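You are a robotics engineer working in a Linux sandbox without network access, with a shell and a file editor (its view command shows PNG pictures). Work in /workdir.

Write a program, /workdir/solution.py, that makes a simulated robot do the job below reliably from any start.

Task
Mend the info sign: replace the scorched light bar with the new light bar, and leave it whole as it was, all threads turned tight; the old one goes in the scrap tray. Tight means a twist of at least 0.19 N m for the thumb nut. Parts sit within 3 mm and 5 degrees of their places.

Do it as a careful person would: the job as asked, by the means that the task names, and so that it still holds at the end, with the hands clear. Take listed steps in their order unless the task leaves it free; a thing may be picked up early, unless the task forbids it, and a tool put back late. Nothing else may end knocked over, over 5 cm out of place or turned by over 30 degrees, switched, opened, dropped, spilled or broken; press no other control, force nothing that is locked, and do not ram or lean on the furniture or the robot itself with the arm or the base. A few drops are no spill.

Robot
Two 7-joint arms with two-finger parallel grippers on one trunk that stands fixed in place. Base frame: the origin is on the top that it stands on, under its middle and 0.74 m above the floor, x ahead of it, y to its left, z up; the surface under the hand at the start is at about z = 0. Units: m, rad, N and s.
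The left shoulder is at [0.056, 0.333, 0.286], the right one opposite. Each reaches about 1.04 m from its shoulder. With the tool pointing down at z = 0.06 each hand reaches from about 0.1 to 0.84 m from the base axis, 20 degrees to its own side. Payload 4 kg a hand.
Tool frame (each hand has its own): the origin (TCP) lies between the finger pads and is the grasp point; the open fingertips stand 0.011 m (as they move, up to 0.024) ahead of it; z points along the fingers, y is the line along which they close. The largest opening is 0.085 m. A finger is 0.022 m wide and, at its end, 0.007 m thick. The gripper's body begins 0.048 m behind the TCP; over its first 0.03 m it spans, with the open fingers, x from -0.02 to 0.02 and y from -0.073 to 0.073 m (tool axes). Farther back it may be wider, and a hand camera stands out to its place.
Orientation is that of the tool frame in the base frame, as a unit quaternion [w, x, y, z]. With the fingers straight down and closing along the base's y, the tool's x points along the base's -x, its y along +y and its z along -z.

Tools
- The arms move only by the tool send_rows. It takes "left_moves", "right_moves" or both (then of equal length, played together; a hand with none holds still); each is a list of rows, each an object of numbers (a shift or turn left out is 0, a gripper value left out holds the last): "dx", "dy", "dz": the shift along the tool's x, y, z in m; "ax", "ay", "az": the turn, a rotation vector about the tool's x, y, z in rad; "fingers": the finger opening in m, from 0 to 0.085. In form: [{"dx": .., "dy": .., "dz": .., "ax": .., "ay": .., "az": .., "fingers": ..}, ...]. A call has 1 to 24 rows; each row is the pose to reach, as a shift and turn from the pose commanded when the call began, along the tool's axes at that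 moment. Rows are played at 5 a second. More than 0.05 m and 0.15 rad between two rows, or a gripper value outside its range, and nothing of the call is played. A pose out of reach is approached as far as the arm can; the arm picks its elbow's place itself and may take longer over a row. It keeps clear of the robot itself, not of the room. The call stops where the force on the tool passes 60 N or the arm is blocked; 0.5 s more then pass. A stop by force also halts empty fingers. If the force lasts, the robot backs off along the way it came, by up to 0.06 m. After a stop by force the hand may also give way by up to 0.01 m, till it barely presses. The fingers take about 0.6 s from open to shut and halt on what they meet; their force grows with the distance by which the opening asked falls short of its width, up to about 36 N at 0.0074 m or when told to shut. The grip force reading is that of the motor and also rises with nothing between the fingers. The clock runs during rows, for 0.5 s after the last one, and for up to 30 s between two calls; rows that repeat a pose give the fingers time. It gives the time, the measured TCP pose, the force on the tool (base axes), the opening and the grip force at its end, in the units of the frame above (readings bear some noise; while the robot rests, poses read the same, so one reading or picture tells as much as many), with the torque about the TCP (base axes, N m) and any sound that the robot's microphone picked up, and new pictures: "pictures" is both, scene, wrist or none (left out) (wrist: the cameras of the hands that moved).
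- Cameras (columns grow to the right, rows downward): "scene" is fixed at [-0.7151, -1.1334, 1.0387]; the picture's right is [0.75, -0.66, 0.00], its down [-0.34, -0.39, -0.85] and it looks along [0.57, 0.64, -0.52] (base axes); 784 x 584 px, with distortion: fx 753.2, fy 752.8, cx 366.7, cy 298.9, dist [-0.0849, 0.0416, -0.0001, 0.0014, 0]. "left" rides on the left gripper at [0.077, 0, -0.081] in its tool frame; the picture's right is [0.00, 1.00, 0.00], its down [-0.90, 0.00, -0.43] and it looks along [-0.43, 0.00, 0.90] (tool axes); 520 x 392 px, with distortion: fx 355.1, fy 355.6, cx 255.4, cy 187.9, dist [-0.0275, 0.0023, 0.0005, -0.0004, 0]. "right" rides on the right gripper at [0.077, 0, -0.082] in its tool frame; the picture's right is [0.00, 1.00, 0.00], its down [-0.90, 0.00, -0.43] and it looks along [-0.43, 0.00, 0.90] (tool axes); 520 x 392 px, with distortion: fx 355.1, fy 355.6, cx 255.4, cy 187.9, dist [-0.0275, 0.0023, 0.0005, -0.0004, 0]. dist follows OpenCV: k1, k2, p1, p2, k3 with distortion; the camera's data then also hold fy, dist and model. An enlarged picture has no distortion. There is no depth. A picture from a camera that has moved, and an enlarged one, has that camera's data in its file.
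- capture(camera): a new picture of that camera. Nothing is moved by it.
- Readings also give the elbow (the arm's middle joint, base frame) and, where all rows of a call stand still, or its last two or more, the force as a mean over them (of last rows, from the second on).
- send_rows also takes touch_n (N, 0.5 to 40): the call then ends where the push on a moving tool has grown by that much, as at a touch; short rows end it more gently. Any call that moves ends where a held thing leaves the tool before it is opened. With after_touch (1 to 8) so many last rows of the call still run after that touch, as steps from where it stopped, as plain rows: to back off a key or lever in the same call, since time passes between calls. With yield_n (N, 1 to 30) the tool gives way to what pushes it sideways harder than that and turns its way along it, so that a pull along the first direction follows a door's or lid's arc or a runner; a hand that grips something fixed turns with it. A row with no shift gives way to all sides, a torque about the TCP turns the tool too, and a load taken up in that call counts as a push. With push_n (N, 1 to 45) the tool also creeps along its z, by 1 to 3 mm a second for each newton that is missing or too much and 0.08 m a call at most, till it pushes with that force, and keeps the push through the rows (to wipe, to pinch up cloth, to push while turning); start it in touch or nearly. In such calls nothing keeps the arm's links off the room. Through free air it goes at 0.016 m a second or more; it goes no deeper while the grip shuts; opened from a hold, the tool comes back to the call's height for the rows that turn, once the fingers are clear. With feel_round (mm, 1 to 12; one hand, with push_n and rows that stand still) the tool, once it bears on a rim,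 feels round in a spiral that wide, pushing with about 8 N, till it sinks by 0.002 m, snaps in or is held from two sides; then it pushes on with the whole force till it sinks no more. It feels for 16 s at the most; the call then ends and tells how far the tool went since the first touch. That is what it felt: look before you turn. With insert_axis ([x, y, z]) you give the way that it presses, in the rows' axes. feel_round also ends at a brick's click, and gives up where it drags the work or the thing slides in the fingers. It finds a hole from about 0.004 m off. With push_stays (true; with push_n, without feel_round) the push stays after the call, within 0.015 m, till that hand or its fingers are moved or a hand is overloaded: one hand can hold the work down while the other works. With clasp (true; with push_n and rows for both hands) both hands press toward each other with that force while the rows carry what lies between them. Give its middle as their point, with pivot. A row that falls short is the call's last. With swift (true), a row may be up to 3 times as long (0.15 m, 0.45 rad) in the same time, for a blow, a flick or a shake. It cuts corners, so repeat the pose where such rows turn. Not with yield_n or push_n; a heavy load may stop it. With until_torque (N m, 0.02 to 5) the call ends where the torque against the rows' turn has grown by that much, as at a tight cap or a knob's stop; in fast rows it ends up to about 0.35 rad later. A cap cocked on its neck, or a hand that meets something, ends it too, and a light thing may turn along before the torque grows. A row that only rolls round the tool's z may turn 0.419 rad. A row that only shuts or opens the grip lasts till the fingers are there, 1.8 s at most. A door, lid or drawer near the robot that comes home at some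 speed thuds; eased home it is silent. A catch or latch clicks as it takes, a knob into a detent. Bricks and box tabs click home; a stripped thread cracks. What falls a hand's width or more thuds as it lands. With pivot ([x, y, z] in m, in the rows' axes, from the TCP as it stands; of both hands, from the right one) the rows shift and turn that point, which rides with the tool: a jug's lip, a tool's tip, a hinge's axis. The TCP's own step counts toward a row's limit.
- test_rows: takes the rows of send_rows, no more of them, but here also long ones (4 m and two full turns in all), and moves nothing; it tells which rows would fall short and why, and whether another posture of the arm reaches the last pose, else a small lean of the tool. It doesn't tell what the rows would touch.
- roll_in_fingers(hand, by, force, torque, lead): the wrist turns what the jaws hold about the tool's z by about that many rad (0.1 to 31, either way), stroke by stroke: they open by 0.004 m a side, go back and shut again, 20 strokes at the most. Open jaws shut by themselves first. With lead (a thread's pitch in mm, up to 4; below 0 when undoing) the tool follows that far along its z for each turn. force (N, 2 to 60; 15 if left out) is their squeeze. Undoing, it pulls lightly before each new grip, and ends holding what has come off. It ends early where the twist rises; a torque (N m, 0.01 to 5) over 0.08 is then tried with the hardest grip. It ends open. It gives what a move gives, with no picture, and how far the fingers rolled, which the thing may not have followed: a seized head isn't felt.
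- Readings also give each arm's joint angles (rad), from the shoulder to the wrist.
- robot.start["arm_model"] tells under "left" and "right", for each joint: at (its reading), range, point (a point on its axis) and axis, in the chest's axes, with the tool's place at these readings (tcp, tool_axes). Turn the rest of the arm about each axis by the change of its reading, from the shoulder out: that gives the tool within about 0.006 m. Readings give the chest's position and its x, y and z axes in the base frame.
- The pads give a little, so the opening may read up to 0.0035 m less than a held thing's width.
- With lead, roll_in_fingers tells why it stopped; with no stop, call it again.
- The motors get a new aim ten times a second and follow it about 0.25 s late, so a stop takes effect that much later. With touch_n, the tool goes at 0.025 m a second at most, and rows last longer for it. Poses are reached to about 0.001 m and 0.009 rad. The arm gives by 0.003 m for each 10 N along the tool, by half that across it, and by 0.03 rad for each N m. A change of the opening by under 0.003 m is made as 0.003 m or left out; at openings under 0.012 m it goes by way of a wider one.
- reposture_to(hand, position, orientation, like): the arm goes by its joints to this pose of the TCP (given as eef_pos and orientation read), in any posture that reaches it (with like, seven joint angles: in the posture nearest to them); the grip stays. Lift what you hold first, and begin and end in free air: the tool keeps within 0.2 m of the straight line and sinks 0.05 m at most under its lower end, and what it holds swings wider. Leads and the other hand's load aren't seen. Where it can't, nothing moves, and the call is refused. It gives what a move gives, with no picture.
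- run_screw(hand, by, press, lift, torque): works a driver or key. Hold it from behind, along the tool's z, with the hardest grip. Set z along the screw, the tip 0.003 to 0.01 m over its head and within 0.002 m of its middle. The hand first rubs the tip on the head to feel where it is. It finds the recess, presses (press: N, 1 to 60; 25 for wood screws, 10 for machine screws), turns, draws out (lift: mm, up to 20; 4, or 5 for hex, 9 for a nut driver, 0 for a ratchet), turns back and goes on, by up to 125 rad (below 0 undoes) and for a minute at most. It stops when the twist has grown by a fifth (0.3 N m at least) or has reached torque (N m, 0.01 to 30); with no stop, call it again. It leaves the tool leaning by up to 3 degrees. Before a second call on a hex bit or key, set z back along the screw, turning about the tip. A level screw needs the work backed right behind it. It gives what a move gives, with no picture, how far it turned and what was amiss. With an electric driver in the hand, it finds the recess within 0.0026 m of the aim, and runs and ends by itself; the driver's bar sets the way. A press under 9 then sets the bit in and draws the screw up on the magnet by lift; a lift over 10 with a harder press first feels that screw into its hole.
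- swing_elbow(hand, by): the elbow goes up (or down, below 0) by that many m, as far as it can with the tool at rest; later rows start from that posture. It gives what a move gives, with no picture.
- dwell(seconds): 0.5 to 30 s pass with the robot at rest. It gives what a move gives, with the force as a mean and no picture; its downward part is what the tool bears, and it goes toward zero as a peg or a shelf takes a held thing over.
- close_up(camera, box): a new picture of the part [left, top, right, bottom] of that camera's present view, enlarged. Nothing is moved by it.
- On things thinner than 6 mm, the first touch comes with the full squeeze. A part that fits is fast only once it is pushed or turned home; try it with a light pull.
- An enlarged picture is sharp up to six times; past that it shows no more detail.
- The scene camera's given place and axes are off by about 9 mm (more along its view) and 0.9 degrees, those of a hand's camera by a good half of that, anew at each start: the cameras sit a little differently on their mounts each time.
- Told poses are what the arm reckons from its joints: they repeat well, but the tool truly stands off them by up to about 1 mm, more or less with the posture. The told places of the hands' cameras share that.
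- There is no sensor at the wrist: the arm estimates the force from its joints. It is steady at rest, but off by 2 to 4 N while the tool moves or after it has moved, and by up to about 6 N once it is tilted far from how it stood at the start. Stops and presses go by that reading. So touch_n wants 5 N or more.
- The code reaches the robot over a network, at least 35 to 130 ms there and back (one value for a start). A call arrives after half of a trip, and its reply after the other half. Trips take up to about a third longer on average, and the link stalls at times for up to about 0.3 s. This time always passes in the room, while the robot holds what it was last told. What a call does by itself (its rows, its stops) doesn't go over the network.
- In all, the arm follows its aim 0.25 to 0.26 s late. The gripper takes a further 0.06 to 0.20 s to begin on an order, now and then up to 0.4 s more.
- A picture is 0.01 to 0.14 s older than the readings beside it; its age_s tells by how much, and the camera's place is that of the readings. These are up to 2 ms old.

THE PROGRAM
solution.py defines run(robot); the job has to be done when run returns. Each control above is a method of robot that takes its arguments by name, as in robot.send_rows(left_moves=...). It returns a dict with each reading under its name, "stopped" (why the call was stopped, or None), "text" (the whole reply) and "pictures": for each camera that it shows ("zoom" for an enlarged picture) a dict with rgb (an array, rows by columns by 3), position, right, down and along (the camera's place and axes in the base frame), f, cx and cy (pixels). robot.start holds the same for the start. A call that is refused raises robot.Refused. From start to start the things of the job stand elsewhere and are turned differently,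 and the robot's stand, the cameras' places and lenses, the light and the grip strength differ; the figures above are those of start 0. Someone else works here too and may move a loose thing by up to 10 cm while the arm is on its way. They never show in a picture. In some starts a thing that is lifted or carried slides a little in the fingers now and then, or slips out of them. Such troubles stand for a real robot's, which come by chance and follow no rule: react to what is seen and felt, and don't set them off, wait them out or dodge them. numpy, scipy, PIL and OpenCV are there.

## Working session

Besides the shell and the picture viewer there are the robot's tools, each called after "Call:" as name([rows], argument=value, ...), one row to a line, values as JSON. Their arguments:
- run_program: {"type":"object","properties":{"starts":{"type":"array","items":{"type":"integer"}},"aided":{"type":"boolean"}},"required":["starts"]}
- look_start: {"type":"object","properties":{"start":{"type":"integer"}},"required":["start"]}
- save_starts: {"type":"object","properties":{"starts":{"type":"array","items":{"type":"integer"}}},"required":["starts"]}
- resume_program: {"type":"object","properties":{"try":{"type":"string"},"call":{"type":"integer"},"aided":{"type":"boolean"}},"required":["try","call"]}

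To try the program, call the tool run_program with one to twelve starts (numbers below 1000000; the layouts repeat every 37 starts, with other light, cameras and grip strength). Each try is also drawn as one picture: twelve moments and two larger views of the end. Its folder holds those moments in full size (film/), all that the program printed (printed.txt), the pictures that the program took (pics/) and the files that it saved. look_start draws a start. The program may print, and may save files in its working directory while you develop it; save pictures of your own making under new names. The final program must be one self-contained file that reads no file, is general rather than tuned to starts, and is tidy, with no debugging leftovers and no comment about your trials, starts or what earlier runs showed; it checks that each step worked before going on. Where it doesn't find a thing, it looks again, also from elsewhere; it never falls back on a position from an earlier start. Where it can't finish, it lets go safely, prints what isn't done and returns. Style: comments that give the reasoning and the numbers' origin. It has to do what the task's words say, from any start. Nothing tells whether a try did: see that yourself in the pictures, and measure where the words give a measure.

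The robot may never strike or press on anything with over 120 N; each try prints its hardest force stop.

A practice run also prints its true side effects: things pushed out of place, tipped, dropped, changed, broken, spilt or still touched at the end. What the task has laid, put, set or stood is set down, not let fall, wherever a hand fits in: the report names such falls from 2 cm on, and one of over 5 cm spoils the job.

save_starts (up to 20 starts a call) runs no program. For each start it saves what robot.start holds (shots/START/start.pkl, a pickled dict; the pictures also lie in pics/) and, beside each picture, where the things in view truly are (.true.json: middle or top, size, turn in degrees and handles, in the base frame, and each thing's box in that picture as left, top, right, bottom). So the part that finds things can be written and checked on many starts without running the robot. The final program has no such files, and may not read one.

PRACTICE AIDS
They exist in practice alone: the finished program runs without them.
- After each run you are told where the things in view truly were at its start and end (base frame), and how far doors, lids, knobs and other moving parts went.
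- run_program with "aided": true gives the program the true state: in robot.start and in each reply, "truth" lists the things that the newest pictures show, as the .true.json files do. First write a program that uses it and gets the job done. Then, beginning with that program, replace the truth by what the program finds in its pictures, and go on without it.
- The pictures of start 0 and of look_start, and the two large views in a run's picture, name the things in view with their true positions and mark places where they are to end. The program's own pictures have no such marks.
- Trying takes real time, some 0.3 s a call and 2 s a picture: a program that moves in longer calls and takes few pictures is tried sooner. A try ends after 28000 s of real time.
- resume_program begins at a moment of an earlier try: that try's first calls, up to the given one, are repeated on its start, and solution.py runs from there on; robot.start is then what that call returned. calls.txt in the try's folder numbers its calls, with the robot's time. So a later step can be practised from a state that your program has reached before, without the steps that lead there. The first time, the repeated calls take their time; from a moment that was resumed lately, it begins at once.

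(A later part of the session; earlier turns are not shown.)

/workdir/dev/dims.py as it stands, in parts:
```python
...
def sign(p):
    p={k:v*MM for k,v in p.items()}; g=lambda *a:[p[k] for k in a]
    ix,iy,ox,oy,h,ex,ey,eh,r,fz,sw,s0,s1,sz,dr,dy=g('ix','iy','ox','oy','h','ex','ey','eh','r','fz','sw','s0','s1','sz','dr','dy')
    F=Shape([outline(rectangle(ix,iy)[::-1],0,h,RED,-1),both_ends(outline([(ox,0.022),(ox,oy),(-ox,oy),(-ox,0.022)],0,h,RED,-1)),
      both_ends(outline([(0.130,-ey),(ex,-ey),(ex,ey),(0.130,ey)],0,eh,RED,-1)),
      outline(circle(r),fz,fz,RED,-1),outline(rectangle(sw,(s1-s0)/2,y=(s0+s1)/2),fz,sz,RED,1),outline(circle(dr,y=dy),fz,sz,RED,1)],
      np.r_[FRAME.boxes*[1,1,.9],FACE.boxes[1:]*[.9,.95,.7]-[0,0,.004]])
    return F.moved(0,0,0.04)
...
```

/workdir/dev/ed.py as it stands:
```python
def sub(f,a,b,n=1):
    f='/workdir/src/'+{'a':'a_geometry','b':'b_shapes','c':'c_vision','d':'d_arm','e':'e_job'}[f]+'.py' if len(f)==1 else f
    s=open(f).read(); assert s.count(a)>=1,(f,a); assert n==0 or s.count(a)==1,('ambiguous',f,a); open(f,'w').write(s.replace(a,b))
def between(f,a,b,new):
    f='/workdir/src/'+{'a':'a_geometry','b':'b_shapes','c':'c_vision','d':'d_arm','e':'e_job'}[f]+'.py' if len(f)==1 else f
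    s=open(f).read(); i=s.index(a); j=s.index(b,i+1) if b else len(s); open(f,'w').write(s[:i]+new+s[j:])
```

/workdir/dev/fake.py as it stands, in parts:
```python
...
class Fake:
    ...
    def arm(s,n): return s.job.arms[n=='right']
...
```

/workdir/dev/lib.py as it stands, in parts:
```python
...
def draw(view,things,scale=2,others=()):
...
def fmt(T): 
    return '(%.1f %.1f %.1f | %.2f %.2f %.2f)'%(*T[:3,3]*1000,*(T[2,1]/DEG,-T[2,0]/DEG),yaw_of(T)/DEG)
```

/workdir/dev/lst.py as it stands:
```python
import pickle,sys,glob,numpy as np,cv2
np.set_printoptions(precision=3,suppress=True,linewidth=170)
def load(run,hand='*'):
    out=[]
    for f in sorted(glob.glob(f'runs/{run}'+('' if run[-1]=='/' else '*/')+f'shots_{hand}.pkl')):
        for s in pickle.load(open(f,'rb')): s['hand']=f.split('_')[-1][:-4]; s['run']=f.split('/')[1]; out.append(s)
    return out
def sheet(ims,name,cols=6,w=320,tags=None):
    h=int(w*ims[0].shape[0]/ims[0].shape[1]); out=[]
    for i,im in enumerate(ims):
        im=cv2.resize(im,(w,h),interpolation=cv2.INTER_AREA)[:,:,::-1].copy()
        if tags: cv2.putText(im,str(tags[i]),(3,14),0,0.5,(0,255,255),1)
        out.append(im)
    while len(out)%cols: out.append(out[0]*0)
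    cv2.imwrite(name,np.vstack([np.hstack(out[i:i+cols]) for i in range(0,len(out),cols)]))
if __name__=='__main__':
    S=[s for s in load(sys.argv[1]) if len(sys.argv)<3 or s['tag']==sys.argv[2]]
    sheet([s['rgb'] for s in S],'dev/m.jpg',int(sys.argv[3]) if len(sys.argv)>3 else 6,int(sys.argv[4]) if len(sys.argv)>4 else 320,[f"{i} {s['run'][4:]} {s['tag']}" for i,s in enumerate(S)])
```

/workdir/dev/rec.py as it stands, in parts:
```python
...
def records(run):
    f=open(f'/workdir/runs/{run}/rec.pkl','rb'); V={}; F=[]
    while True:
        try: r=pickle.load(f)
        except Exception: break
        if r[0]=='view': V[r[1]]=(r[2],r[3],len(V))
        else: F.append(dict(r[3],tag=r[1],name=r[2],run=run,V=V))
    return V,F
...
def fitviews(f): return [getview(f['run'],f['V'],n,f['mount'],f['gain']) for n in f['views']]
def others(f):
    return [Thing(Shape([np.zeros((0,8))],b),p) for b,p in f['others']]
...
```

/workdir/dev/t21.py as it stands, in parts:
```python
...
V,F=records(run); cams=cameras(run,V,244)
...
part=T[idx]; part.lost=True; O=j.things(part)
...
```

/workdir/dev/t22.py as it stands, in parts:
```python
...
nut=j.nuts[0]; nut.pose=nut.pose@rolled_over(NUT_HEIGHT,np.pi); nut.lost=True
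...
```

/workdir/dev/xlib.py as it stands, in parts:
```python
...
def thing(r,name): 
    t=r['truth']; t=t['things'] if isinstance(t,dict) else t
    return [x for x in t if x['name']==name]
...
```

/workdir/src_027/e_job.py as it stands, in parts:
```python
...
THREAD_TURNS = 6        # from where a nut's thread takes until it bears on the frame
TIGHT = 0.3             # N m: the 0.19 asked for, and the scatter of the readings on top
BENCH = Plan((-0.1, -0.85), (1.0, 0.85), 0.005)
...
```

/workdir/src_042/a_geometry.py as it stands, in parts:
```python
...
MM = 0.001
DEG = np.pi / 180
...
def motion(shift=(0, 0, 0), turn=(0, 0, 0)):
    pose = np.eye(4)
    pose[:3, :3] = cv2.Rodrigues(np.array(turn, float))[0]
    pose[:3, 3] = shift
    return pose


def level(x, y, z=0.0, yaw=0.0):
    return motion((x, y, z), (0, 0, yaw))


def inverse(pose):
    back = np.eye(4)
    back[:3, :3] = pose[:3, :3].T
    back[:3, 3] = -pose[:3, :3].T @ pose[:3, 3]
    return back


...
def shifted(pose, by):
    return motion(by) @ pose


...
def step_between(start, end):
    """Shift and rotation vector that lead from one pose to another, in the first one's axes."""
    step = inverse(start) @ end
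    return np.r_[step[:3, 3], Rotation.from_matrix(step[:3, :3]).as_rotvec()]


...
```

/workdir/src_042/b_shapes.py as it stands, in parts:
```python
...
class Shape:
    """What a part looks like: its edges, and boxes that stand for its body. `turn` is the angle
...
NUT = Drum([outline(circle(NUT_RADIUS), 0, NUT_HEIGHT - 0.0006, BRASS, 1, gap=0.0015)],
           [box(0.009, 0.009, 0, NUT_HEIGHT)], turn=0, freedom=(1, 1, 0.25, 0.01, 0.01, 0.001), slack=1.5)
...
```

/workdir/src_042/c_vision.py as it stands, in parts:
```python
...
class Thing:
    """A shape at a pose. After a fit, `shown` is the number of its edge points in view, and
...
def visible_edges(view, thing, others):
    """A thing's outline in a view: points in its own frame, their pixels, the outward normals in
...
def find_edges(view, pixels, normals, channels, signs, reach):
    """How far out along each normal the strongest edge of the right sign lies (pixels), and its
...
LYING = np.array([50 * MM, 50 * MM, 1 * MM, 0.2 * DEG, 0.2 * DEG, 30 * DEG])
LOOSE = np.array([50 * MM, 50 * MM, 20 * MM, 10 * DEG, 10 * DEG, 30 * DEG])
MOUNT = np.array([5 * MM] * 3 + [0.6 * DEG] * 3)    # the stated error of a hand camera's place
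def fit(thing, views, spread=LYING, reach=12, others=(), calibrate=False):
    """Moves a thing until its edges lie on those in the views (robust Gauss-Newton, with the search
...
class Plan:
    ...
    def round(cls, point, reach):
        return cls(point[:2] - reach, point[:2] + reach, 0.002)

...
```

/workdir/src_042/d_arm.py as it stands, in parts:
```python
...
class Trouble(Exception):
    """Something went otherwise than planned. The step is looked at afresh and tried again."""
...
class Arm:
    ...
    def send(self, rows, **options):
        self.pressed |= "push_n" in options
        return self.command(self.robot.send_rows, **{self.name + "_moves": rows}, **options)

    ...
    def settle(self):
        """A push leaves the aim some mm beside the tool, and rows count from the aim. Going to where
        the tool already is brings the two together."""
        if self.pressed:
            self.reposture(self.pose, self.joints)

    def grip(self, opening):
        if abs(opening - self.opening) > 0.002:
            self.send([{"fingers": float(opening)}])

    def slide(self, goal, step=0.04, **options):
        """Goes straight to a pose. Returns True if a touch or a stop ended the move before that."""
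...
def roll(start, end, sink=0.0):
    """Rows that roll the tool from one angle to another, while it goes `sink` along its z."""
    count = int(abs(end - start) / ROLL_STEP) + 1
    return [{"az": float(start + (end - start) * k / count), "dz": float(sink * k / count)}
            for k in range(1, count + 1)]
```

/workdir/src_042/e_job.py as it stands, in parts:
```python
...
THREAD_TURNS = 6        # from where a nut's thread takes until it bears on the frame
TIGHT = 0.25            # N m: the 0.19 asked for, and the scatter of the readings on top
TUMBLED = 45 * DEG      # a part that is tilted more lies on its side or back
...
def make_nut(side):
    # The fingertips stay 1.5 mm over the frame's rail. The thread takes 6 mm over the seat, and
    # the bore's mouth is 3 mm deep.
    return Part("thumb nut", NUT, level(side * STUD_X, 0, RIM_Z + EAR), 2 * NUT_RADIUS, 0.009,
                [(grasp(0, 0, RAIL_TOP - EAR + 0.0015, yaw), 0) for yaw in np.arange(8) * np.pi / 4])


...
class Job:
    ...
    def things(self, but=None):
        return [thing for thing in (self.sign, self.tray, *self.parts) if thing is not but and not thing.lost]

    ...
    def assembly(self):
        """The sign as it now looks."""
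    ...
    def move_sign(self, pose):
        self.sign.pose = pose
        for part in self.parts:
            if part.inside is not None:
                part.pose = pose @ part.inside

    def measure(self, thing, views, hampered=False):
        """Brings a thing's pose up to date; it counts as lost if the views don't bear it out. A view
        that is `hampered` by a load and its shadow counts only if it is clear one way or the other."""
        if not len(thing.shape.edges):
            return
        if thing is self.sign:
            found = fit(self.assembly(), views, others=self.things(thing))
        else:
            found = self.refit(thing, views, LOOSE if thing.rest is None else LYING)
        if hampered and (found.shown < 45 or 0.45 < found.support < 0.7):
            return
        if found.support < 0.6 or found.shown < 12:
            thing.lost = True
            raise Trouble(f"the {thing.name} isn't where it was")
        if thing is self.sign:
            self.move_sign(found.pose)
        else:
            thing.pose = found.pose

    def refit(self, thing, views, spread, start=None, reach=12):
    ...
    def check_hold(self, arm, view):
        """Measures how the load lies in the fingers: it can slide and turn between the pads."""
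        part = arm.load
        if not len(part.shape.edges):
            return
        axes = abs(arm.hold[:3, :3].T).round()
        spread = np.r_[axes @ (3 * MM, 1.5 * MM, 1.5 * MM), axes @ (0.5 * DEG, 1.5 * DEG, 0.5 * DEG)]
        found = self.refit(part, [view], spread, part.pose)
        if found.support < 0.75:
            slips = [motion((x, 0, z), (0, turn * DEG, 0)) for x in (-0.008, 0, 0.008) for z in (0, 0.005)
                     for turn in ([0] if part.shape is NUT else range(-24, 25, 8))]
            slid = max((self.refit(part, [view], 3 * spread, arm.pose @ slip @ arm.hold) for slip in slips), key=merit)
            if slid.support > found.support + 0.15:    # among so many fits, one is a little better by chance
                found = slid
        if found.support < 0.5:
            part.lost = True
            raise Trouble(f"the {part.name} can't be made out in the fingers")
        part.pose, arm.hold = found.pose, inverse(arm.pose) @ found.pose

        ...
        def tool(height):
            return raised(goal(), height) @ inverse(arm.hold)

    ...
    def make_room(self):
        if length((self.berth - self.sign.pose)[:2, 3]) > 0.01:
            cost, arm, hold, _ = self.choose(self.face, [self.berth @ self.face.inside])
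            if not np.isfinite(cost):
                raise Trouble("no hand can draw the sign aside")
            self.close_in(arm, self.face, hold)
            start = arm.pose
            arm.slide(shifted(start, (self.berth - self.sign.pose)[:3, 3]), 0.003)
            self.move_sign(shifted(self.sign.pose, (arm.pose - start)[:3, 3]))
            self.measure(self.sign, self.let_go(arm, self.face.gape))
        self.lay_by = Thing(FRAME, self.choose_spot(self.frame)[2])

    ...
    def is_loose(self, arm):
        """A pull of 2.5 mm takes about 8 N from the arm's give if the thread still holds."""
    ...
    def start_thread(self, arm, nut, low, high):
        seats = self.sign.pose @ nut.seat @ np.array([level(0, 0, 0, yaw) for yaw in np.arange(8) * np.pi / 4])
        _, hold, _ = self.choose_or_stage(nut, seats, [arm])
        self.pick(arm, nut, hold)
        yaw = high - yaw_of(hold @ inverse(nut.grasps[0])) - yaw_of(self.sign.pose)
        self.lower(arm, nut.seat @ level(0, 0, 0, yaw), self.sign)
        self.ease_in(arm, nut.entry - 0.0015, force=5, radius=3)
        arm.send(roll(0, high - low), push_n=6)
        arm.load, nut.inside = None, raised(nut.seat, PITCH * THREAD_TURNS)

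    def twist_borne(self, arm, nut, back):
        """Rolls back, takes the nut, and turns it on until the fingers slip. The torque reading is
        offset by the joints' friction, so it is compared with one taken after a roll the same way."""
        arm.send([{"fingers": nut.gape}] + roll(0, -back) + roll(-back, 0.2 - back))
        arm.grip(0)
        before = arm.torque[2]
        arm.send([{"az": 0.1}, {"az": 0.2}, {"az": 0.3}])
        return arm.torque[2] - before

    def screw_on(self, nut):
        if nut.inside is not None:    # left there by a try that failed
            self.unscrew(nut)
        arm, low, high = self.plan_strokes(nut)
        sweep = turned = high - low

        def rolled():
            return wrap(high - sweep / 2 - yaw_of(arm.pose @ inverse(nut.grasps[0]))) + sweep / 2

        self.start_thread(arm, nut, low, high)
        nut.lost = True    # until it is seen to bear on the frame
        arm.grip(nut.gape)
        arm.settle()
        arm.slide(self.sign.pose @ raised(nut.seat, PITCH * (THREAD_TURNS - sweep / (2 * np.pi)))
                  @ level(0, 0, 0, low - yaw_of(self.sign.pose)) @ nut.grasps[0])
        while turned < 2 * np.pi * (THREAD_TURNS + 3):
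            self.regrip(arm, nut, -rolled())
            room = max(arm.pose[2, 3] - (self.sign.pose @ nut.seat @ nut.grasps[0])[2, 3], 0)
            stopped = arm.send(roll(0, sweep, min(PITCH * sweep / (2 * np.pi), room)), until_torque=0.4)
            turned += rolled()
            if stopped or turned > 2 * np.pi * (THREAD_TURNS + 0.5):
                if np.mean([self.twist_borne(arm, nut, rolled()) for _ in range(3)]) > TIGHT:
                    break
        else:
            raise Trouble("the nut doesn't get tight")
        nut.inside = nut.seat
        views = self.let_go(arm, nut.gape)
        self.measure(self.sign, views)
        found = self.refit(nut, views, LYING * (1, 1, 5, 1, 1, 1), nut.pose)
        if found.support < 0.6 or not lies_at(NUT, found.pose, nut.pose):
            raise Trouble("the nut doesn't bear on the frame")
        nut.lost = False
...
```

```bash
cd /workdir; cat dev/lib.py | head -30; cat > dev/t36.py <<'E'
from rec import *
import sys
rows=[]
for run in sorted(glob.glob('/workdir/runs/04[02]_*')):
    run=run.split('/')[-1]; V,F=records(run)
    for a,f in zip(F,F[1:]):
        if a['tag']=='check_hold' and f['tag']=='measure' and f['name']=='sign' and f['views']==a['views'] and f['seen']>0:
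            try: vs=fitviews(f)
            except Exception as e: continue
            out=[]
            for spread,reach in ((LYING,12),(np.array([1.5*MM,1.5*MM,1*MM,.2*DEG,.2*DEG,.15*DEG]),6)):
                t=fit(Thing(Shape([f['edges']],f['boxes']),f['start']),vs,spread,reach,others(f))
                d=step_between(f['start'],t.pose); out.append('%5.1f %5.1f %5.2f s%.2f n%3d'%(d[0]*1e3,d[1]*1e3,d[5]/DEG,t.support,t.shown))
            print(run[:12].ljust(12),str(f['views'][0]).rjust(4),a['name'].ljust(10),' | '.join(out),flush=True)
E
cd dev; python t36.py > /tmp/t36.txt; sort -k3,3 -s /tmp/t36.txt | awk '{print}' | grep -v "n  0" | cut -c1-110 | head -130
```

```text
import glob,sys,time
for _f in sorted(glob.glob('/workdir/src/*.py')): exec(compile(open(_f).read(),_f,'exec'))
sys.path.insert(0,'/workdir/dev')
from lst import load,sheet
def mkview(s,cam):
    T=np.eye(4); T[:3,:3]=s['R']; T[:3,3]=s['p']; return View(s,cam,T,s['w'])
def true(S,name):
    for s in S:
        t=s['truth']; t=t['things'] if isinstance(t,dict) else t
        for x in t or []:
            if x['name']==name: return level(*x['centre'][:2],0,np.radians(x['yaw']))
def draw(view,things,scale=2,others=()):
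    im=np.clip(view.rgb*view.camera.gain*255,0,255).astype(np.uint8); im=cv2.resize(im,None,fx=scale,fy=scale,interpolation=cv2.INTER_CUBIC)
    m=cv2.resize(view.clear,None,fx=scale,fy=scale,interpolation=0); im[(m-cv2.erode(m,None))>0]=(255,0,255)
    for t in things:
        P,px,n,ch,sg=visible_edges(view,t,[o for o in list(things)+list(others) if o is not t])
        if not len(P): continue
        d,st=find_edges(view,px,n,ch,sg,2)
        for p,nn,dd,ss in zip(px,n,d,st):
            ok=ss>FAINT and abs(dd)<1.2
            cv2.circle(im,tuple(np.round(((p+.5)*scale-.5)*16).astype(int)),int(8*scale+4),(0,255,0) if ok else (255,0,0),-1,cv2.LINE_AA,4)
    return im
def fmt(T): 
    return '(%.1f %.1f %.1f | %.2f %.2f %.2f)'%(*T[:3,3]*1000,*(T[2,1]/DEG,-T[2,0]/DEG),yaw_of(T)/DEG)
040_start6    301 face         0.0  -0.3  0.05 s1.00 n 56 |   0.0  -0.3  0.04 s1.00 n 55
040_start1    342 frame        0.0  -0.4  0.39 s0.90 n 82 |   0.0  -0.3  0.04 s0.90 n 83
040_start1    344 frame       -0.3  -0.0  0.03 s0.98 n 49 |  -0.3  -0.0 -0.00 s0.98 n 49
040_start1    371 frame        0.3   0.3  0.07 s0.96 n 56 |   0.2   0.3  0.01 s0.96 n 56
040_start11   358 frame        0.1   0.1  0.03 s0.92 n132 |   0.1   0.1  0.01 s0.92 n132
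040_start11   360 frame        1.4   1.1 -0.03 s0.96 n 84 |   1.4   1.0 -0.02 s0.96 n 84
040_start11   387 frame        0.4  -0.2 -0.09 s0.93 n 91 |   0.4  -0.1 -0.01 s0.92 n 91
040_start11   389 frame       -1.0   1.5  0.06 s0.99 n 86 |  -1.0   1.5  0.03 s0.93 n 86
040_start17   360 frame       -0.3   0.1  0.25 s0.97 n 65 |  -0.3   0.1  0.02 s0.98 n 65
040_start21   322 frame        0.1   0.0  0.31 s0.96 n 67 |   0.1  -0.0  0.01 s0.96 n 67
040_start5    387 frame        0.2  -0.2  0.13 s0.97 n 80 |   0.2  -0.2  0.02 s0.97 n 80
040_start5    389 frame        0.5  -0.3 -0.20 s1.00 n 50 |   0.5  -0.3 -0.01 s1.00 n 49
040_start6    330 frame        0.2  -0.2  0.21 s0.89 n 94 |   0.3  -0.0  0.06 s0.89 n 94
040_start6    332 frame       -0.1   0.4  0.52 s0.96 n 47 |  -0.2   0.3 -0.01 s0.95 n 58
042_start25   369 frame        0.0  -0.5 -0.77 s0.80 n 10 |   0.3  -0.3 -0.00 s0.80 n 10
042_start25   371 frame       -0.2   0.6  2.10 s0.94 n 36 |  -0.1   0.6  0.00 s0.86 n 37
042_start25   405 frame       -0.4   0.9  0.17 s0.75 n 16 |  -0.6   0.8 -0.01 s0.88 n 42
042_start25   407 frame       -0.2   0.4 -0.61 s0.95 n 44 |  -0.4   0.4 -0.01 s0.90 n 21
042_start5    344 frame        0.0   0.1  0.15 s0.97 n 92 |  -0.0  -0.0 -0.00 s0.96 n 84
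042_start9    331 frame        0.1  -0.1  0.07 s0.94 n106 |   0.1  -0.1  0.01 s0.94 n106
042_start9    333 frame       -0.2  -0.1 -0.39 s0.95 n 76 |   0.1   0.3 -0.06 s0.92 n 77
040_start1    255 new bar     -0.2   0.2  0.01 s0.90 n229 |  -0.2   0.2  0.01 s0.90 n229
040_start1    257 new bar      0.3   0.0 -0.04 s0.93 n189 |   0.3   0.0 -0.04 s0.93 n189
040_start11   246 new bar      0.1  -0.0 -0.03 s0.88 n193 |   0.1  -0.1 -0.02 s0.88 n193
040_start11   248 new bar      0.0  -0.5  0.07 s0.77 n176 |  -0.0  -0.6  0.04 s0.70 n177
040_start11   276 new bar      0.4  -0.0  0.07 s0.90 n232 |   0.4  -0.0  0.05 s0.90 n232
040_start11   278 new bar     -0.3  -0.2 -0.01 s0.78 n179 |  -0.3  -0.2 -0.01 s0.78 n179
040_start13   323 new bar      0.2  -0.1 -0.08 s0.90 n242 |   0.2  -0.0 -0.07 s0.90 n242
040_start13   325 new bar      0.1   0.0 -0.04 s0.79 n188 |   0.1   0.0 -0.03 s0.79 n188
040_start17   248 new bar     -0.2  -0.2  0.06 s0.95 n192 |  -0.2  -0.2  0.04 s0.95 n192
040_start17   250 new bar      0.0  -0.1  0.12 s0.84 n179 |   0.0  -0.0  0.08 s0.84 n171
040_start2    261 new bar      0.5   0.0  0.07 s0.95 n184 |   0.4   0.0  0.06 s0.95 n184
040_start2    263 new bar      0.1  -0.0  0.02 s0.69 n181 |   0.1  -0.0  0.02 s0.69 n181
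040_start21   243 new bar     -0.0  -0.2  0.01 s0.99 n188 |  -0.0  -0.2  0.00 s0.99 n188
040_start21   245 new bar      0.0  -0.1  0.06 s0.65 n208 |   0.0  -0.1  0.05 s0.66 n208
040_start4    316 new bar      0.1   0.2 -0.02 s0.94 n293 |   0.1   0.2 -0.02 s0.94 n293
040_start4    318 new bar     -0.7   0.3  0.01 s0.87 n118 |  -0.6   0.3  0.01 s0.87 n118
040_start5    262 new bar      0.1   0.1 -0.01 s0.97 n191 |   0.1   0.1 -0.01 s0.97 n191
040_start5    264 new bar      0.3  -0.3  0.42 s0.52 n194 |   0.6  -0.0  0.04 s0.58 n195
040_start5    306 new bar      1.7  -0.1  0.04 s0.85 n216 |   1.7  -0.1  0.03 s0.85 n216
040_start5    308 new bar     -0.6   0.2  0.12 s0.59 n204 |  -0.6   0.2  0.08 s0.61 n204
040_start6    261 new bar     -0.1  -0.2  0.05 s0.91 n266 |  -0.1  -0.2  0.05 s0.91 n270
040_start6    263 new bar      0.4  -0.0  0.03 s0.76 n202 |   0.4  -0.0  0.02 s0.76 n202
040_start8    245 new bar      0.1   0.1 -0.06 s0.86 n242 |   0.1   0.1 -0.05 s0.86 n242
040_start8    247 new bar      0.0  -0.2  0.02 s0.71 n188 |   0.0  -0.2  0.02 s0.69 n188
042_start25   262 new bar      0.1   0.1  0.03 s0.90 n244 |   0.1   0.2  0.02 s0.90 n244
042_start25   264 new bar     -0.8   0.1  0.06 s0.89 n197 |  -0.8   0.2  0.04 s0.88 n197
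042_start5    268 new bar      0.2  -0.2 -0.01 s0.88 n225 |   0.2  -0.2 -0.01 s0.88 n225
042_start5    270 new bar     -0.2  -0.0  0.07 s0.69 n195 |  -0.2  -0.0  0.04 s0.70 n195
042_start9    255 new bar      0.1  -0.0  0.05 s0.90 n240 |   0.1  -0.0  0.04 s0.90 n240
042_start9    257 new bar     -0.2   0.0 -0.06 s0.78 n187 |  -0.2  -0.0 -0.04 s0.78 n187
040_start1    432 thumb nut    0.1  -0.5  0.32 s0.96 n156 |   0.1  -0.3  0.21 s0.90 n156
040_start1    434 thumb nut    0.1  -0.2 -0.01 s0.94 n136 |   0.1  -0.2 -0.01 s0.94 n136
040_start1    489 thumb nut    0.2   0.6  0.05 s0.94 n118 |   0.2   0.5  0.02 s0.94 n118
040_start1    491 thumb nut    0.2   0.2  0.01 s0.96 n 72 |   0.2   0.2  0.00 s0.96 n 72
040_start11   415 thumb nut   -0.5   0.2  0.11 s0.86 n119 |  -0.5   0.3  0.04 s0.86 n118
040_start11   417 thumb nut    0.0   0.2 -0.06 s0.93 n 81 |   0.0   0.2 -0.02 s0.93 n 81
040_start11   498 thumb nut   -0.1   0.0 -0.11 s0.95 n176 |  -0.1  -0.0 -0.08 s0.95 n176
040_start11   500 thumb nut    0.0   0.2 -0.01 s0.98 n122 |   0.0   0.2 -0.01 s0.98 n122
040_start11   585 thumb nut   -0.2   0.5  0.06 s0.95 n176 |  -0.2   0.5  0.05 s0.95 n176
040_start11   587 thumb nut   -0.1  -0.1 -0.03 s0.95 n116 |  -0.1  -0.1 -0.02 s0.95 n116
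040_start11   644 thumb nut    0.2  -0.4 -0.11 s0.97 n187 |   0.2  -0.4 -0.07 s0.97 n186
040_start11   646 thumb nut   -0.2  -0.1  0.02 s0.92 n133 |  -0.2  -0.1  0.01 s0.92 n133
040_start13   428 thumb nut   -0.3   0.2  0.20 s0.94 n188 |  -0.2   0.3  0.12 s0.95 n188
040_start13   430 thumb nut   -0.5  -0.3  0.13 s0.85 n131 |  -0.5  -0.1  0.06 s0.83 n132
040_start13   735 thumb nut    0.3  -0.3 -0.20 s0.93 n158 |   0.2  -0.1 -0.10 s0.92 n158
040_start13   737 thumb nut   -0.4   0.6  0.24 s0.87 n118 |  -0.4   0.3  0.11 s0.88 n117
040_start17   388 thumb nut   -0.8  -1.8  0.49 s0.91 n156 |  -0.9  -1.4  0.26 s0.87 n153
040_start17   390 thumb nut   -0.1   0.1 -0.11 s0.96 n106 |  -0.1   0.0 -0.06 s0.98 n106
040_start17   449 thumb nut    1.0   1.3 -0.21 s0.98 n141 |   1.0   1.4 -0.17 s0.98 n141
040_start17   451 thumb nut   -0.2  -0.2  0.01 s0.93 n 95 |  -0.2  -0.2  0.01 s0.93 n 95
040_start2    373 thumb nut    0.4  -0.5  0.06 s0.96 n153 |   0.4  -0.5  0.04 s0.96 n153
040_start2    375 thumb nut   -0.2  -0.2  0.00 s0.96 n124 |  -0.2  -0.2  0.00 s0.96 n124
040_start2    433 thumb nut    1.7   0.3 -0.05 s0.95 n176 |   1.7   0.4 -0.03 s0.95 n176
040_start2    435 thumb nut    0.0  -0.1  0.03 s0.99 n138 |   0.0  -0.1  0.02 s0.99 n138
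040_start21   350 thumb nut   -0.1  -0.3  0.05 s0.94 n152 |  -0.1  -0.3  0.04 s0.95 n152
040_start21   352 thumb nut    0.1   0.2  0.01 s0.98 n129 |   0.1   0.2  0.01 s0.98 n129
040_start21   530 thumb nut   -1.0   0.6  0.19 s0.87 n167 |  -1.1   0.4  0.10 s0.88 n168
040_start21   532 thumb nut    0.4  -0.3 -0.10 s0.88 n126 |   0.4  -0.2 -0.06 s0.89 n126
040_start5    416 thumb nut    1.3  -0.8  0.19 s0.96 n181 |   1.3  -0.7  0.13 s0.96 n181
040_start5    418 thumb nut   -0.2   0.3  0.04 s0.98 n123 |  -0.2   0.4  0.03 s0.98 n123
040_start5    488 thumb nut   -1.5   0.0 -0.15 s0.87 n 97 |  -1.6   0.4 -0.03 s0.90 n140
040_start5    490 thumb nut   -0.3   0.5  0.19 s0.91 n110 |  -0.3   0.3  0.10 s0.88 n110
040_start6    357 thumb nut   -0.1   0.4  0.08 s0.98 n182 |  -0.2   0.5  0.05 s0.97 n183
040_start6    359 thumb nut   -0.3   0.1 -0.16 s0.95 n121 |  -0.2  -0.0 -0.08 s0.99 n122
040_start6    417 thumb nut    0.6   1.0  0.24 s0.95 n197 |   0.5   0.8  0.14 s0.95 n197
040_start6    419 thumb nut    0.3   0.5  0.10 s0.98 n138 |   0.3   0.4  0.07 s0.98 n138
040_start8    345 thumb nut    0.3  -2.0 -0.12 s0.96 n126 |   0.3  -1.8 -0.10 s0.96 n131
040_start8    347 thumb nut   -0.0  -0.1  0.03 s0.97 n108 |  -0.0  -0.2  0.03 s0.97 n114
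040_start8    403 thumb nut   -0.1   0.9  0.00 s0.98 n165 |  -0.1   0.9 -0.00 s0.97 n165
040_start8    405 thumb nut    0.1  -0.2 -0.03 s0.98 n119 |   0.1  -0.2 -0.01 s0.98 n119
040_start8    524 thumb nut   -0.2  -0.5  0.49 s0.97 n166 |  -0.2  -0.7  0.21 s0.98 n124
040_start8    526 thumb nut   -0.1   0.1 -0.07 s0.98 n121 |  -0.1   0.1 -0.04 s0.98 n121
040_start8    669 thumb nut   -0.5  -0.2  0.49 s0.97 n171 |  -0.4  -0.4  0.24 s0.98 n167
040_start8    671 thumb nut    0.2  -0.0 -0.09 s0.99 n120 |   0.1   0.0 -0.06 s0.99 n120
040_start8    817 thumb nut   -0.8  -0.9  0.64 s0.97 n171 |  -0.6  -1.2  0.27 s0.96 n165
040_start8    819 thumb nut    0.0   0.0 -0.10 s0.98 n124 |  -0.0   0.1 -0.06 s0.98 n124
042_start25   433 thumb nut    0.4  -0.6  0.06 s0.98 n178 |   0.4  -0.6  0.04 s0.98 n178
042_start25   435 thumb nut    0.1   0.1 -0.00 s0.99 n156 |   0.1   0.1 -0.00 s0.99 n156
042_start25   708 thumb nut   -0.2   1.2  0.21 s0.89 n149 |  -0.1   1.0  0.09 s0.94 n149
042_start25   710 thumb nut   -0.1  -0.1  0.09 s0.90 n122 |  -0.1  -0.2  0.05 s0.93 n122
042_start5    371 thumb nut    0.1   0.5 -0.11 s0.93 n140 |   0.1   0.4 -0.06 s0.93 n140
042_start5    373 thumb nut   -0.5  -0.2 -0.06 s0.85 n107 |  -0.4  -0.2 -0.04 s0.86 n107
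042_start5    431 thumb nut   -0.8   0.6  0.24 s0.99 n158 |  -0.8   0.6  0.17 s0.97 n160
042_start5    433 thumb nut   -0.0  -0.1 -0.04 s0.99 n102 |  -0.0  -0.1 -0.02 s0.99 n102
042_start5    638 thumb nut   -0.1   0.4  0.02 s0.98 n161 |  -0.1   0.4  0.02 s0.98 n161
042_start5    640 thumb nut    0.4  -0.3 -0.02 s0.98 n 97 |   0.3  -0.3 -0.01 s0.98 n 97
042_start9    355 thumb nut    0.0   0.2 -0.10 s0.93 n132 |   0.0   0.1 -0.07 s0.92 n133
042_start9    357 thumb nut   -0.4   0.5 -0.01 s0.91 n103 |  -0.4   0.5 -0.00 s0.91 n103
042_start9    414 thumb nut   -0.6  -0.5  0.31 s0.96 n193 |  -0.7  -0.6  0.20 s0.96 n193
042_start9    416 thumb nut    0.4   0.1  0.10 s0.97 n137 |   0.4   0.1  0.07 s0.97 n137
```

```bash
cd /workdir; grep -h "check_hold" runs/04[02]_*/log.txt | grep -v "fits [13] " | cut -c1-190; cd dev; python - <<'E'
from rec import *
V,F=records('042_start5')
f=[f for f in F if f['tag']=='check_hold' and f['views']==[431]][0]
v=fitviews(f)
start=v[0].tool@inverse(make_nut(1).grasps[0])
print(fmt(start),fmt(f['start']),fmt(f['pose']))
for spread in (np.array([3*MM,1.5*MM,1.5*MM,.5*DEG,1.5*DEG,.5*DEG]),):
  for dx in (-2,-1,0,1,2):
    t=fit(Thing(NUT,start@motion((dx*MM,0,0))),v,spread,12,others(f)); print(dx,fmt(t.pose),t.support,t.shown, step_between(start,t.pose)[:3]*1e3)
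E
```

```text
 287  670.0 check_hold new bar (144.2 -248.8 -5.5 | 0.00 1.62 103.04) d [-2.13  0.3  -2.   -0.    1.61  0.1 ] s0.84 n115 fits 129 TRUE [ 141. -233.] z0 y103.0 t0
 316  687.2 check_hold new bar (268.7 -61.9 70.3 | -0.31 7.07 -112.01) d [ 8.97  1.02 -3.13 -0.   -0.89 -0.62] s0.82 n114 fits 129 TRUE [273. -48.] z64 y-112.0 t8
 235  534.5 check_hold new bar (171.0 -643.1 8.4 | -0.10 -1.09 29.52) d [13.22 -0.38 -3.43 -0.   -1.25 -0.33] s0.87 n114 fits 129 TRUE [ 160. -650.] z12 y30.0 t0
 431  906.6 check_hold thumb nut (206.5 302.1 85.1 | -0.05 0.15 113.79) d [ 6.37  0.06  0.56  0.    0.   -0.  ] s1.00 n30 fits 7 TRUE [206. 303.] z88 y159.0 t0
(205.7 303.4 89.4 | -0.25 -0.03 -66.43) (209.2 296.2 84.5 | -0.05 0.15 113.79) (206.5 302.1 85.1 | -0.05 0.15 113.79)
-2 (206.0 304.4 89.4 | -0.25 -0.03 -66.43) 0.5666666666666667 30 [-0.8   0.66 -0.01]
-1 (206.0 304.5 89.4 | -0.25 -0.03 -66.43) 0.5862068965517241 29 [-0.83  0.69 -0.01]
0 (206.0 304.4 89.4 | -0.25 -0.03 -66.43) 0.5862068965517241 29 [-0.81  0.68 -0.02]
1 (205.9 304.4 89.4 | -0.25 -0.03 -66.43) 0.5714285714285714 28 [-0.78  0.64 -0.03]
2 (205.9 304.4 89.4 | -0.25 -0.03 -66.43) 0.5714285714285714 28 [-0.77  0.63 -0.04]
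```

```bash
cd /workdir/dev; python - <<'E'
from rec import *
V,F=records('042_start5')
ims=[]
for n in (431,638):
  f=[f for f in F if f['tag']=='check_hold' and f['views']==[n]][0]
  v=fitviews(f)
  hold=inverse(level(0,0,0,np.pi*(n==0))@make_nut(1).grasps[0])
  start=v[0].tool@hold
  for z in (0,1.5,3,4.5):
    t=fit(Thing(NUT,start@motion((0,0,-z*MM))),v,np.array([3*MM,1.5*MM,1.5*MM,.5*DEG,1.5*DEG,.5*DEG]),12,others(f)); print(n,z,fmt(t.pose),t.support,t.shown, step_between(start,t.pose)[:3]*1e3)
    P,px,nn,ch,sg=visible_edges(v[0],t,others(f)); d,st=find_edges(v[0],px,nn,ch,sg,3); print(np.round(d,1))
    if z in(0,4.5):
        im=draw(v[0],[t],4); ims.append(im[760:1180,780:1180])
cv2.imwrite('m.jpg',np.hstack(ims)[:,:,::-1])
E
```

```text
431 0 (206.0 304.4 89.4 | -0.25 -0.03 -66.43) 0.5862068965517241 29 [-0.81  0.68 -0.02]
[-2.9 -2.9 -2.8 -3.2 -2.6 -2.2 -0.5 -1.1 -0.4 -0.  -0.2  0.1  0.2 -0.1  0.2 -0.3  0.2 -0.  -0.2  0.2 -1.1 -1.9 -1.6 -2.6 -2.1 -2.3 -2.7 -2.1]
431 1.5 (206.2 303.8 87.8 | -0.25 -0.03 -66.43) 0.9333333333333333 30 [-0.12  0.67 -1.58]
[-1.5 -1.5 -1.3 -2.2 -1.4 -1.8 -2.1 -0.8 -1.3 -0.8 -0.4 -0.5 -0.3 -0.2 -0.3  0.  -0.5  0.2 -0.1  0.1  0.5 -0.6 -1.  -0.8 -0.3 -1.2 -0.6 -0.9 -1.3 -0.7]
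431 3 (206.3 302.8 86.3 | -0.25 -0.03 -66.43) 1.0 31 [ 0.81  0.35 -3.12]
[-0.6 -0.2 -0.4 -0.9 -0.1 -0.9 -0.5 -0.8 -0.2 -0.4 -0.4  0.1 -0.1 -0.1  0.1 -0.3 -0.1 -0.5 -0.  -0.3 -0.3  0.2 -0.6 -1.1 -0.4  0.1 -0.7  0.  -0.5 -0.4  0. ]
431 4.5 (206.5 302.0 85.0 | -0.25 -0.03 -66.43) 1.0 31 [ 1.66  0.21 -4.42]
[ 0.   0.5  0.2 -0.1  0.6 -0.2  0.  -0.2  0.3  0.2  0.   0.5  0.3  0.2  0.3 -0.1  0.1 -0.3  0.1 -0.1 -0.1  0.4 -0.6 -1.1  0.2  0.4 -0.3  0.6  0.1  0.1  0.6]
638 0 (206.3 303.7 90.1 | -0.25 -0.03 -66.43) 0.8387096774193549 31 [ 0.58  0.85 -0.05]
[-1.6 -2.3 -1.6 -2.6 -2.1 -1.9 -2.1 -0.8 -1.1 -0.9 -0.4 -0.5 -0.2  0.  -0.3 -0.  -0.  -0.1  0.3 -0.1  0.8  0.3 -0.3 -0.7 -1.1 -0.6 -0.9 -1.2 -1.  -1.8 -1.4]
638 1.5 (206.3 302.7 88.6 | -0.25 -0.03 -66.43) 1.0 32 [ 1.5   0.47 -1.64]
[-0.5 -0.7 -0.3 -1.1 -0.6 -1.1 -1.3 -0.8 -0.3 -0.4 -0.7 -0.1 -0.1 -0.2 -0.  -0.4 -0.3 -0.2 -0.7 -0.1 -0.6  0.3 -0.  -0.7 -1.2 -0.8 -0.1 -0.8 -0.4 -0.2 -0.9 -0.2]
638 3 (206.5 301.9 87.2 | -0.25 -0.03 -66.43) 1.0 33 [ 2.37  0.34 -2.95]
[ 0.1  0.   0.3 -0.4  0.2 -0.4 -1.2 -0.7 -0.1  0.2  0.1 -0.3  0.3  0.2  0.1  0.2 -0.2 -0.1 -0.  -0.5  0.1 -0.4  0.5  0.1 -0.5 -0.8 -0.4  0.4 -0.3  0.2  0.3 -0.3  0.5]
638 4.5 (206.8 301.0 85.9 | -0.25 -0.03 -66.43) 1.0 33 [ 3.32  0.21 -4.35]
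[ 0.7  0.7  1.   0.3  1.   0.4 -0.7 -0.2  0.6  0.7  0.8  0.2  0.7  0.7  0.5  0.6  0.2  0.2  0.3 -0.3  0.4 -0.2  0.6  0.3 -0.3 -0.7  0.1  0.8  0.1  0.8  0.8  0.2  1.1]
```

View /workdir/dev/m.jpg

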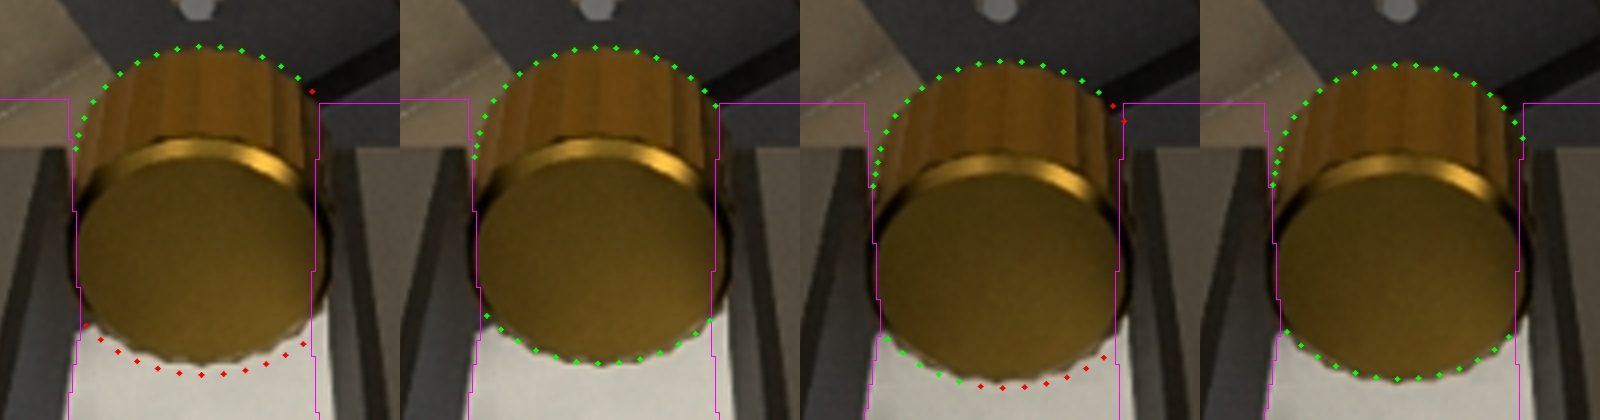

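```bash
cd /workdir; cat dev/ed.py; python - <<'E'
import sys; sys.path.insert(0,'dev')
from ed import *
sub('e','''TIGHT = 0.25            # N m: the 0.19 asked for, and the scatter of the readings on top''','''TIGHT = 0.3             # N m: the 0.19 asked for, and the scatter of the readings on top''')
sub('c','''LOOSE = np.array(''','''STEADY = np.array([1.5 * MM, 1.5 * MM, 1 * MM, 0.2 * DEG, 0.2 * DEG, 0.2 * DEG])
LOOSE = np.array(''')
sub('e','''        that is `hampered` by a load and its shadow counts only if it is clear one way or the other."""
        if not len(thing.shape.edges):
            return
        if thing is self.sign:
            found = fit(self.assembly(), views, others=self.things(thing))
        else:
            found = self.refit(thing, views, LOOSE if thing.rest is None else LYING)
''','''        that is `hampered` by a load and its shadow may only refine what is known, and counts only
        if it is clear one way or the other."""
        if not len(thing.shape.edges):
            return
        spread = STEADY if hampered else LOOSE if thing.rest is None else LYING
        if thing is self.sign:
            found = fit(self.assembly(), views, spread, others=self.things(thing))
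        else:
            found = self.refit(thing, views, spread)
''')
sub('e','''            slips = [motion((x, 0, z), (0, turn * DEG, 0)) for x in (-0.008, 0, 0.008) for z in (0, 0.005)
                     for turn in ([0] if part.shape is NUT else range(-24, 25, 8))]
''','''            sinks, tilts = ([0], [0]) if part.shape is NUT else ((0, 0.005), range(-24, 25, 8))
            slips = [motion((x, 0, z), (0, tilt * DEG, 0)) for x in (-0.008, 0, 0.008) for z in sinks for tilt in tilts]
''')
sub('e','''        arm.send(roll(0, high - low), push_n=6)
        arm.load, nut.inside''','''        arm.send(roll(0, high - low), push_n=6)
        arm.settle()
        if self.is_loose(arm):
            raise Trouble("the nut's thread hasn't taken")
        arm.load, nut.inside''')
between('e','    def twist_borne(','    def screw_on(','''    def twist_borne(self, arm, nut, back):
        """Rolls back, takes the nut, and turns it on until the fingers slip. They twist hardest as
        they climb off one of its twelve flats, so the turn spans more than one flat. The joints'
        friction offsets the readings, so these are compared with those of a free roll."""
        def readings(count, step):
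            for _ in range(count):
                arm.send([{"az": step}])
                yield arm.torque[2]

        arm.send([{"fingers": nut.gape}] + roll(0, -back))
        free = list(readings(4, 0.06))
        arm.grip(0)
        return np.mean(sorted(readings(8, 0.09))[-2:]) - np.mean(free)

''')
sub('e','''        arm.grip(nut.gape)
        arm.settle()
        arm.slide(self.sign.pose @''','''        arm.grip(nut.gape)
        arm.slide(self.sign.pose @''')
sub('e','''                if np.mean([self.twist_borne(arm, nut, rolled()) for _ in range(3)]) > TIGHT:
                    break
''','''                if self.twist_borne(arm, nut, rolled()) > TIGHT:
                    break
                turned += rolled()
''')
sub('e','''            self.move_sign(shifted(self.sign.pose, (arm.pose - start)[:3, 3]))
''','''            arm.pressed = True
            self.move_sign(shifted(self.sign.pose, (arm.pose - start)[:3, 3]))
''')
E
sed -n '/def start_thread/,/# ---- the whole/p' src/e_job.py; cat dev/fake.py | head -80
```

```text
def sub(f,a,b,n=1):
    f='/workdir/src/'+{'a':'a_geometry','b':'b_shapes','c':'c_vision','d':'d_arm','e':'e_job'}[f]+'.py' if len(f)==1 else f
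    s=open(f).read(); assert s.count(a)>=1,(f,a); assert n==0 or s.count(a)==1,('ambiguous',f,a); open(f,'w').write(s.replace(a,b))
def between(f,a,b,new):
    f='/workdir/src/'+{'a':'a_geometry','b':'b_shapes','c':'c_vision','d':'d_arm','e':'e_job'}[f]+'.py' if len(f)==1 else f
    s=open(f).read(); i=s.index(a); j=s.index(b,i+1) if b else len(s); open(f,'w').write(s[:i]+new+s[j:])
    def start_thread(self, arm, nut, low, high):
        seats = self.sign.pose @ nut.seat @ np.array([level(0, 0, 0, yaw) for yaw in np.arange(8) * np.pi / 4])
        _, hold, _ = self.choose_or_stage(nut, seats, [arm])
        self.pick(arm, nut, hold)
        yaw = high - yaw_of(hold @ inverse(nut.grasps[0])) - yaw_of(self.sign.pose)
        self.lower(arm, nut.seat @ level(0, 0, 0, yaw), self.sign)
        self.ease_in(arm, nut.entry - 0.0015, force=5, radius=3)
        arm.send(roll(0, high - low), push_n=6)
        arm.settle()
        if self.is_loose(arm):
            raise Trouble("the nut's thread hasn't taken")
        arm.load, nut.inside = None, raised(nut.seat, PITCH * THREAD_TURNS)

    def twist_borne(self, arm, nut, back):
        """Rolls back, takes the nut, and turns it on until the fingers slip. They twist hardest as
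        they climb off one of its twelve flats, so the turn spans more than one flat. The joints'
        friction offsets the readings, so these are compared with those of a free roll."""
        def readings(count, step):
            for _ in range(count):
                arm.send([{"az": step}])
                yield arm.torque[2]

        arm.send([{"fingers": nut.gape}] + roll(0, -back))
        free = list(readings(4, 0.06))
        arm.grip(0)
        return np.mean(sorted(readings(8, 0.09))[-2:]) - np.mean(free)

    def screw_on(self, nut):
        if nut.inside is not None:    # left there by a try that failed
            self.unscrew(nut)
        arm, low, high = self.plan_strokes(nut)
        sweep = turned = high - low

        def rolled():
            return wrap(high - sweep / 2 - yaw_of(arm.pose @ inverse(nut.grasps[0]))) + sweep / 2

        self.start_thread(arm, nut, low, high)
        nut.lost = True    # until it is seen to bear on the frame
        arm.grip(nut.gape)
        arm.slide(self.sign.pose @ raised(nut.seat, PITCH * (THREAD_TURNS - sweep / (2 * np.pi)))
                  @ level(0, 0, 0, low - yaw_of(self.sign.pose)) @ nut.grasps[0])
        while turned < 2 * np.pi * (THREAD_TURNS + 3):
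            self.regrip(arm, nut, -rolled())
            room = max(arm.pose[2, 3] - (self.sign.pose @ nut.seat @ nut.grasps[0])[2, 3], 0)
            stopped = arm.send(roll(0, sweep, min(PITCH * sweep / (2 * np.pi), room)), until_torque=0.4)
            turned += rolled()
            if stopped or turned > 2 * np.pi * (THREAD_TURNS + 0.5):
                if self.twist_borne(arm, nut, rolled()) > TIGHT:
                    break
                turned += rolled()
        else:
            raise Trouble("the nut doesn't get tight")
        nut.inside = nut.seat
        views = self.let_go(arm, nut.gape)
        self.measure(self.sign, views)
        found = self.refit(nut, views, LYING * (1, 1, 5, 1, 1, 1), nut.pose)
        if found.support < 0.6 or not lies_at(NUT, found.pose, nut.pose):
            raise Trouble("the nut doesn't bear on the frame")
        nut.lost = False

    # ---- the whole
"kinematics-only dry run of the job on all layouts"
from lib import *
from plan import layouts
LAY=layouts(); np.set_printoptions(precision=2,suppress=True,linewidth=200)
class Fake:
    class Refused(Exception): pass
    def __init__(s,d): s.start=d; s.t=0; s.notes=[]; s.width=0.025; s.job=None
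    def arm(s,n): return s.job.arms[n=='right']
    def reply(s,a,T,q,w,stopped=None):
        x,y,z,ww=Rotation.from_matrix(T[:3,:3]).as_quat(); n=a.name
        return {n+'_eef_pos':T[:3,3],n+'_orientation':[ww,x,y,z],n+'_joint angles':q,n+'_contact_force':[0,0,0],n+'_wrist_torque':[0,0,s.t*0.3],n+'_grip_width':w,'stopped':stopped}
    def reposture_to(s,hand,position,orientation,like):
        a=s.arm(hand); w,x,y,z=orientation; s.t+=abs(np.array(like)-a.joints).max()/0.33+1
        return s.reply(a,motion(position,Rotation.from_quat([x,y,z,w]).as_rotvec()),like,a.opening)
    def swing_elbow(s,hand,by):
        a=s.arm(hand); return s.reply(a,a.pose,a.postures(a.pose)[0],a.opening)
    def send_rows(s,left_moves=None,right_moves=None,**o):
        a=s.arm('left' if left_moves else 'right'); rows=left_moves or right_moves; w=a.opening; assert len(rows)<=24; s.t+=0.2*len(rows)+0.5
        for r in rows:
            v=[r.get(k,0) for k in ROW_KEYS]; T=a.pose@motion(v[:3],v[3:]); w=r.get('fingers',w) or s.width
            q=a.postures(T)[0]
            if (JOINT_ENDS-abs(q)).min()<0 or q[3]<0.03: s.t>6 and s.notes.append(f'LIMIT {a.name} {q}')
        st=None
        if o.get('touch_n')==6: T=raised(T,0.015+(0.006 if a.load.shape is NUT and T[2,3]>0.05 else 0)); st='touch'
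        return s.reply(a,T,a.postures(T)[0],w,st)
Arm.look=lambda s:None
import lib; _G=Job.lower.__globals__; _G['visible_edges']=lambda *a:[[]]
_route=Arm.route
def route(s,g):
    try: r=_route(s,g)
    except Trouble:
        print('route',s.name,fmt(s.pose),fmt(g),s.joints,s.postures(g),'load',s.load and fmt(s.load.pose),'leaf',fmt(s.room.leaflet.pose))
        balls=hand_balls(s.opening)
        if s.load: c=apply(s.hold,s.load.shape.corners()); balls=np.r_[balls,np.c_[c,np.zeros(len(c))]]
        print(1000*s.clearance(np.linspace(s.joints,s.postures(g)[0],20),balls,s.other.joints,floor=0.068)); raise
    if len(r)>2: s.robot.notes.append(f'via{len(r)-2}')
    return r
Arm.route=route
class J(Job):
    def get_bearings(s):
        [s.survey(0.45) for _ in range(3 if s.st==0 else 1)]; T=s.truth
        P=lambda n: level(*T[n]['centre'][:2],0,T[n]['yaw']*DEG)
        s.room.leaflet=Thing(LEAFLET,P('repair leaflet')@level(0,-0.0965))
        s.move_sign(P('sign housing')); s.tray.pose=P('scrap tray'); s.new_bar.pose=P('new light bar') if 'new light bar' in T else level(0.155,-0.609,0,-70*DEG)
        for a in s.arms[::-1]:
            c=s.sign.pose[:3,3]+RIM_Z*UP; n=(len(s.look_round(c,0.32,3,[a])),len(s.look_round(c,0.15,3,[a])))
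            if n!=(3,3): s.r.notes.append(f'cal {a.name} {n}')
        x,y=np.moveaxis(BENCH.xy,-1,0)
        s.bench=((x>0)&(y>-0.29)&(y<0.45)) if s.st==11 else ((x>0)&(y>s.sign.pose[1,3]-0.78)&(y<max(0.42,s.sign.pose[1,3]+0.41)))
        s.bench&=apply(inverse(s.room.leaflet.pose),BENCH.points())[...,1]<0.09
        for t in (s.tray,s.new_bar):
            if not s.look_at(t.pose[:3,3],0.2): s.r.notes.append('NOLOOK '+t.name)
        s.berth=s.choose_berth()
        if s.berth is not s.sign.pose: s.r.notes.append('BERTH '+fmt(s.berth))
    def measure(s,t,v,hampered=False): pass
    def check_hold(s,a,v): pass
    def refit(s,t,*a,**k): t.support=1; return t
    def tell_bars_apart(s):
        ys=np.roll(SLOT_YS,s.st)
        for b,y in zip([s.old_bar,*s.good_bars],ys): b.seat=b.inside=level(0,y,SLOT_Z)
        s.new_bar.seat=s.old_bar.seat; s.move_sign(s.sign.pose)
    def close_in(s,arm,part,hold):
        s.r.width=part.width; super().close_in(arm,part,hold)
        s.r.notes.append('%s:%s%s'%(part.name.split()[0][:5],arm.name[0].upper(),'' if 'bar' not in part.name else '(t%d)'%round(np.arccos(-hold[2,2])/DEG)))
    def plan_strokes(s,n):
        r=super().plan_strokes(n)
        if r[2]-r[1]<3.9: s.r.notes.append('sweep%.1f'%(r[2]-r[1]))
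        return r
    def choose(s,*a,**k):
        r=super().choose(*a,**k); s.r.notes.append('c%.1f'%r[0]); return r
for st in (map(int,sys.argv[1:]) if len(sys.argv)>1 else range(37)):
    r=Fake(LAY[st][0]); j=J(r); j.r=r; r.job=j; j.truth=LAY[st][1]; j.st=st; t0=time.time(); ok=True
    for name,step in j.steps():
        try: step()
        except Trouble as e: r.notes.append(f'FAIL {name}: {e}'); break
    print(st,'sim %.0f cpu %.0f'%(r.t,time.time()-t0),' '.join(r.notes),flush=True)
```

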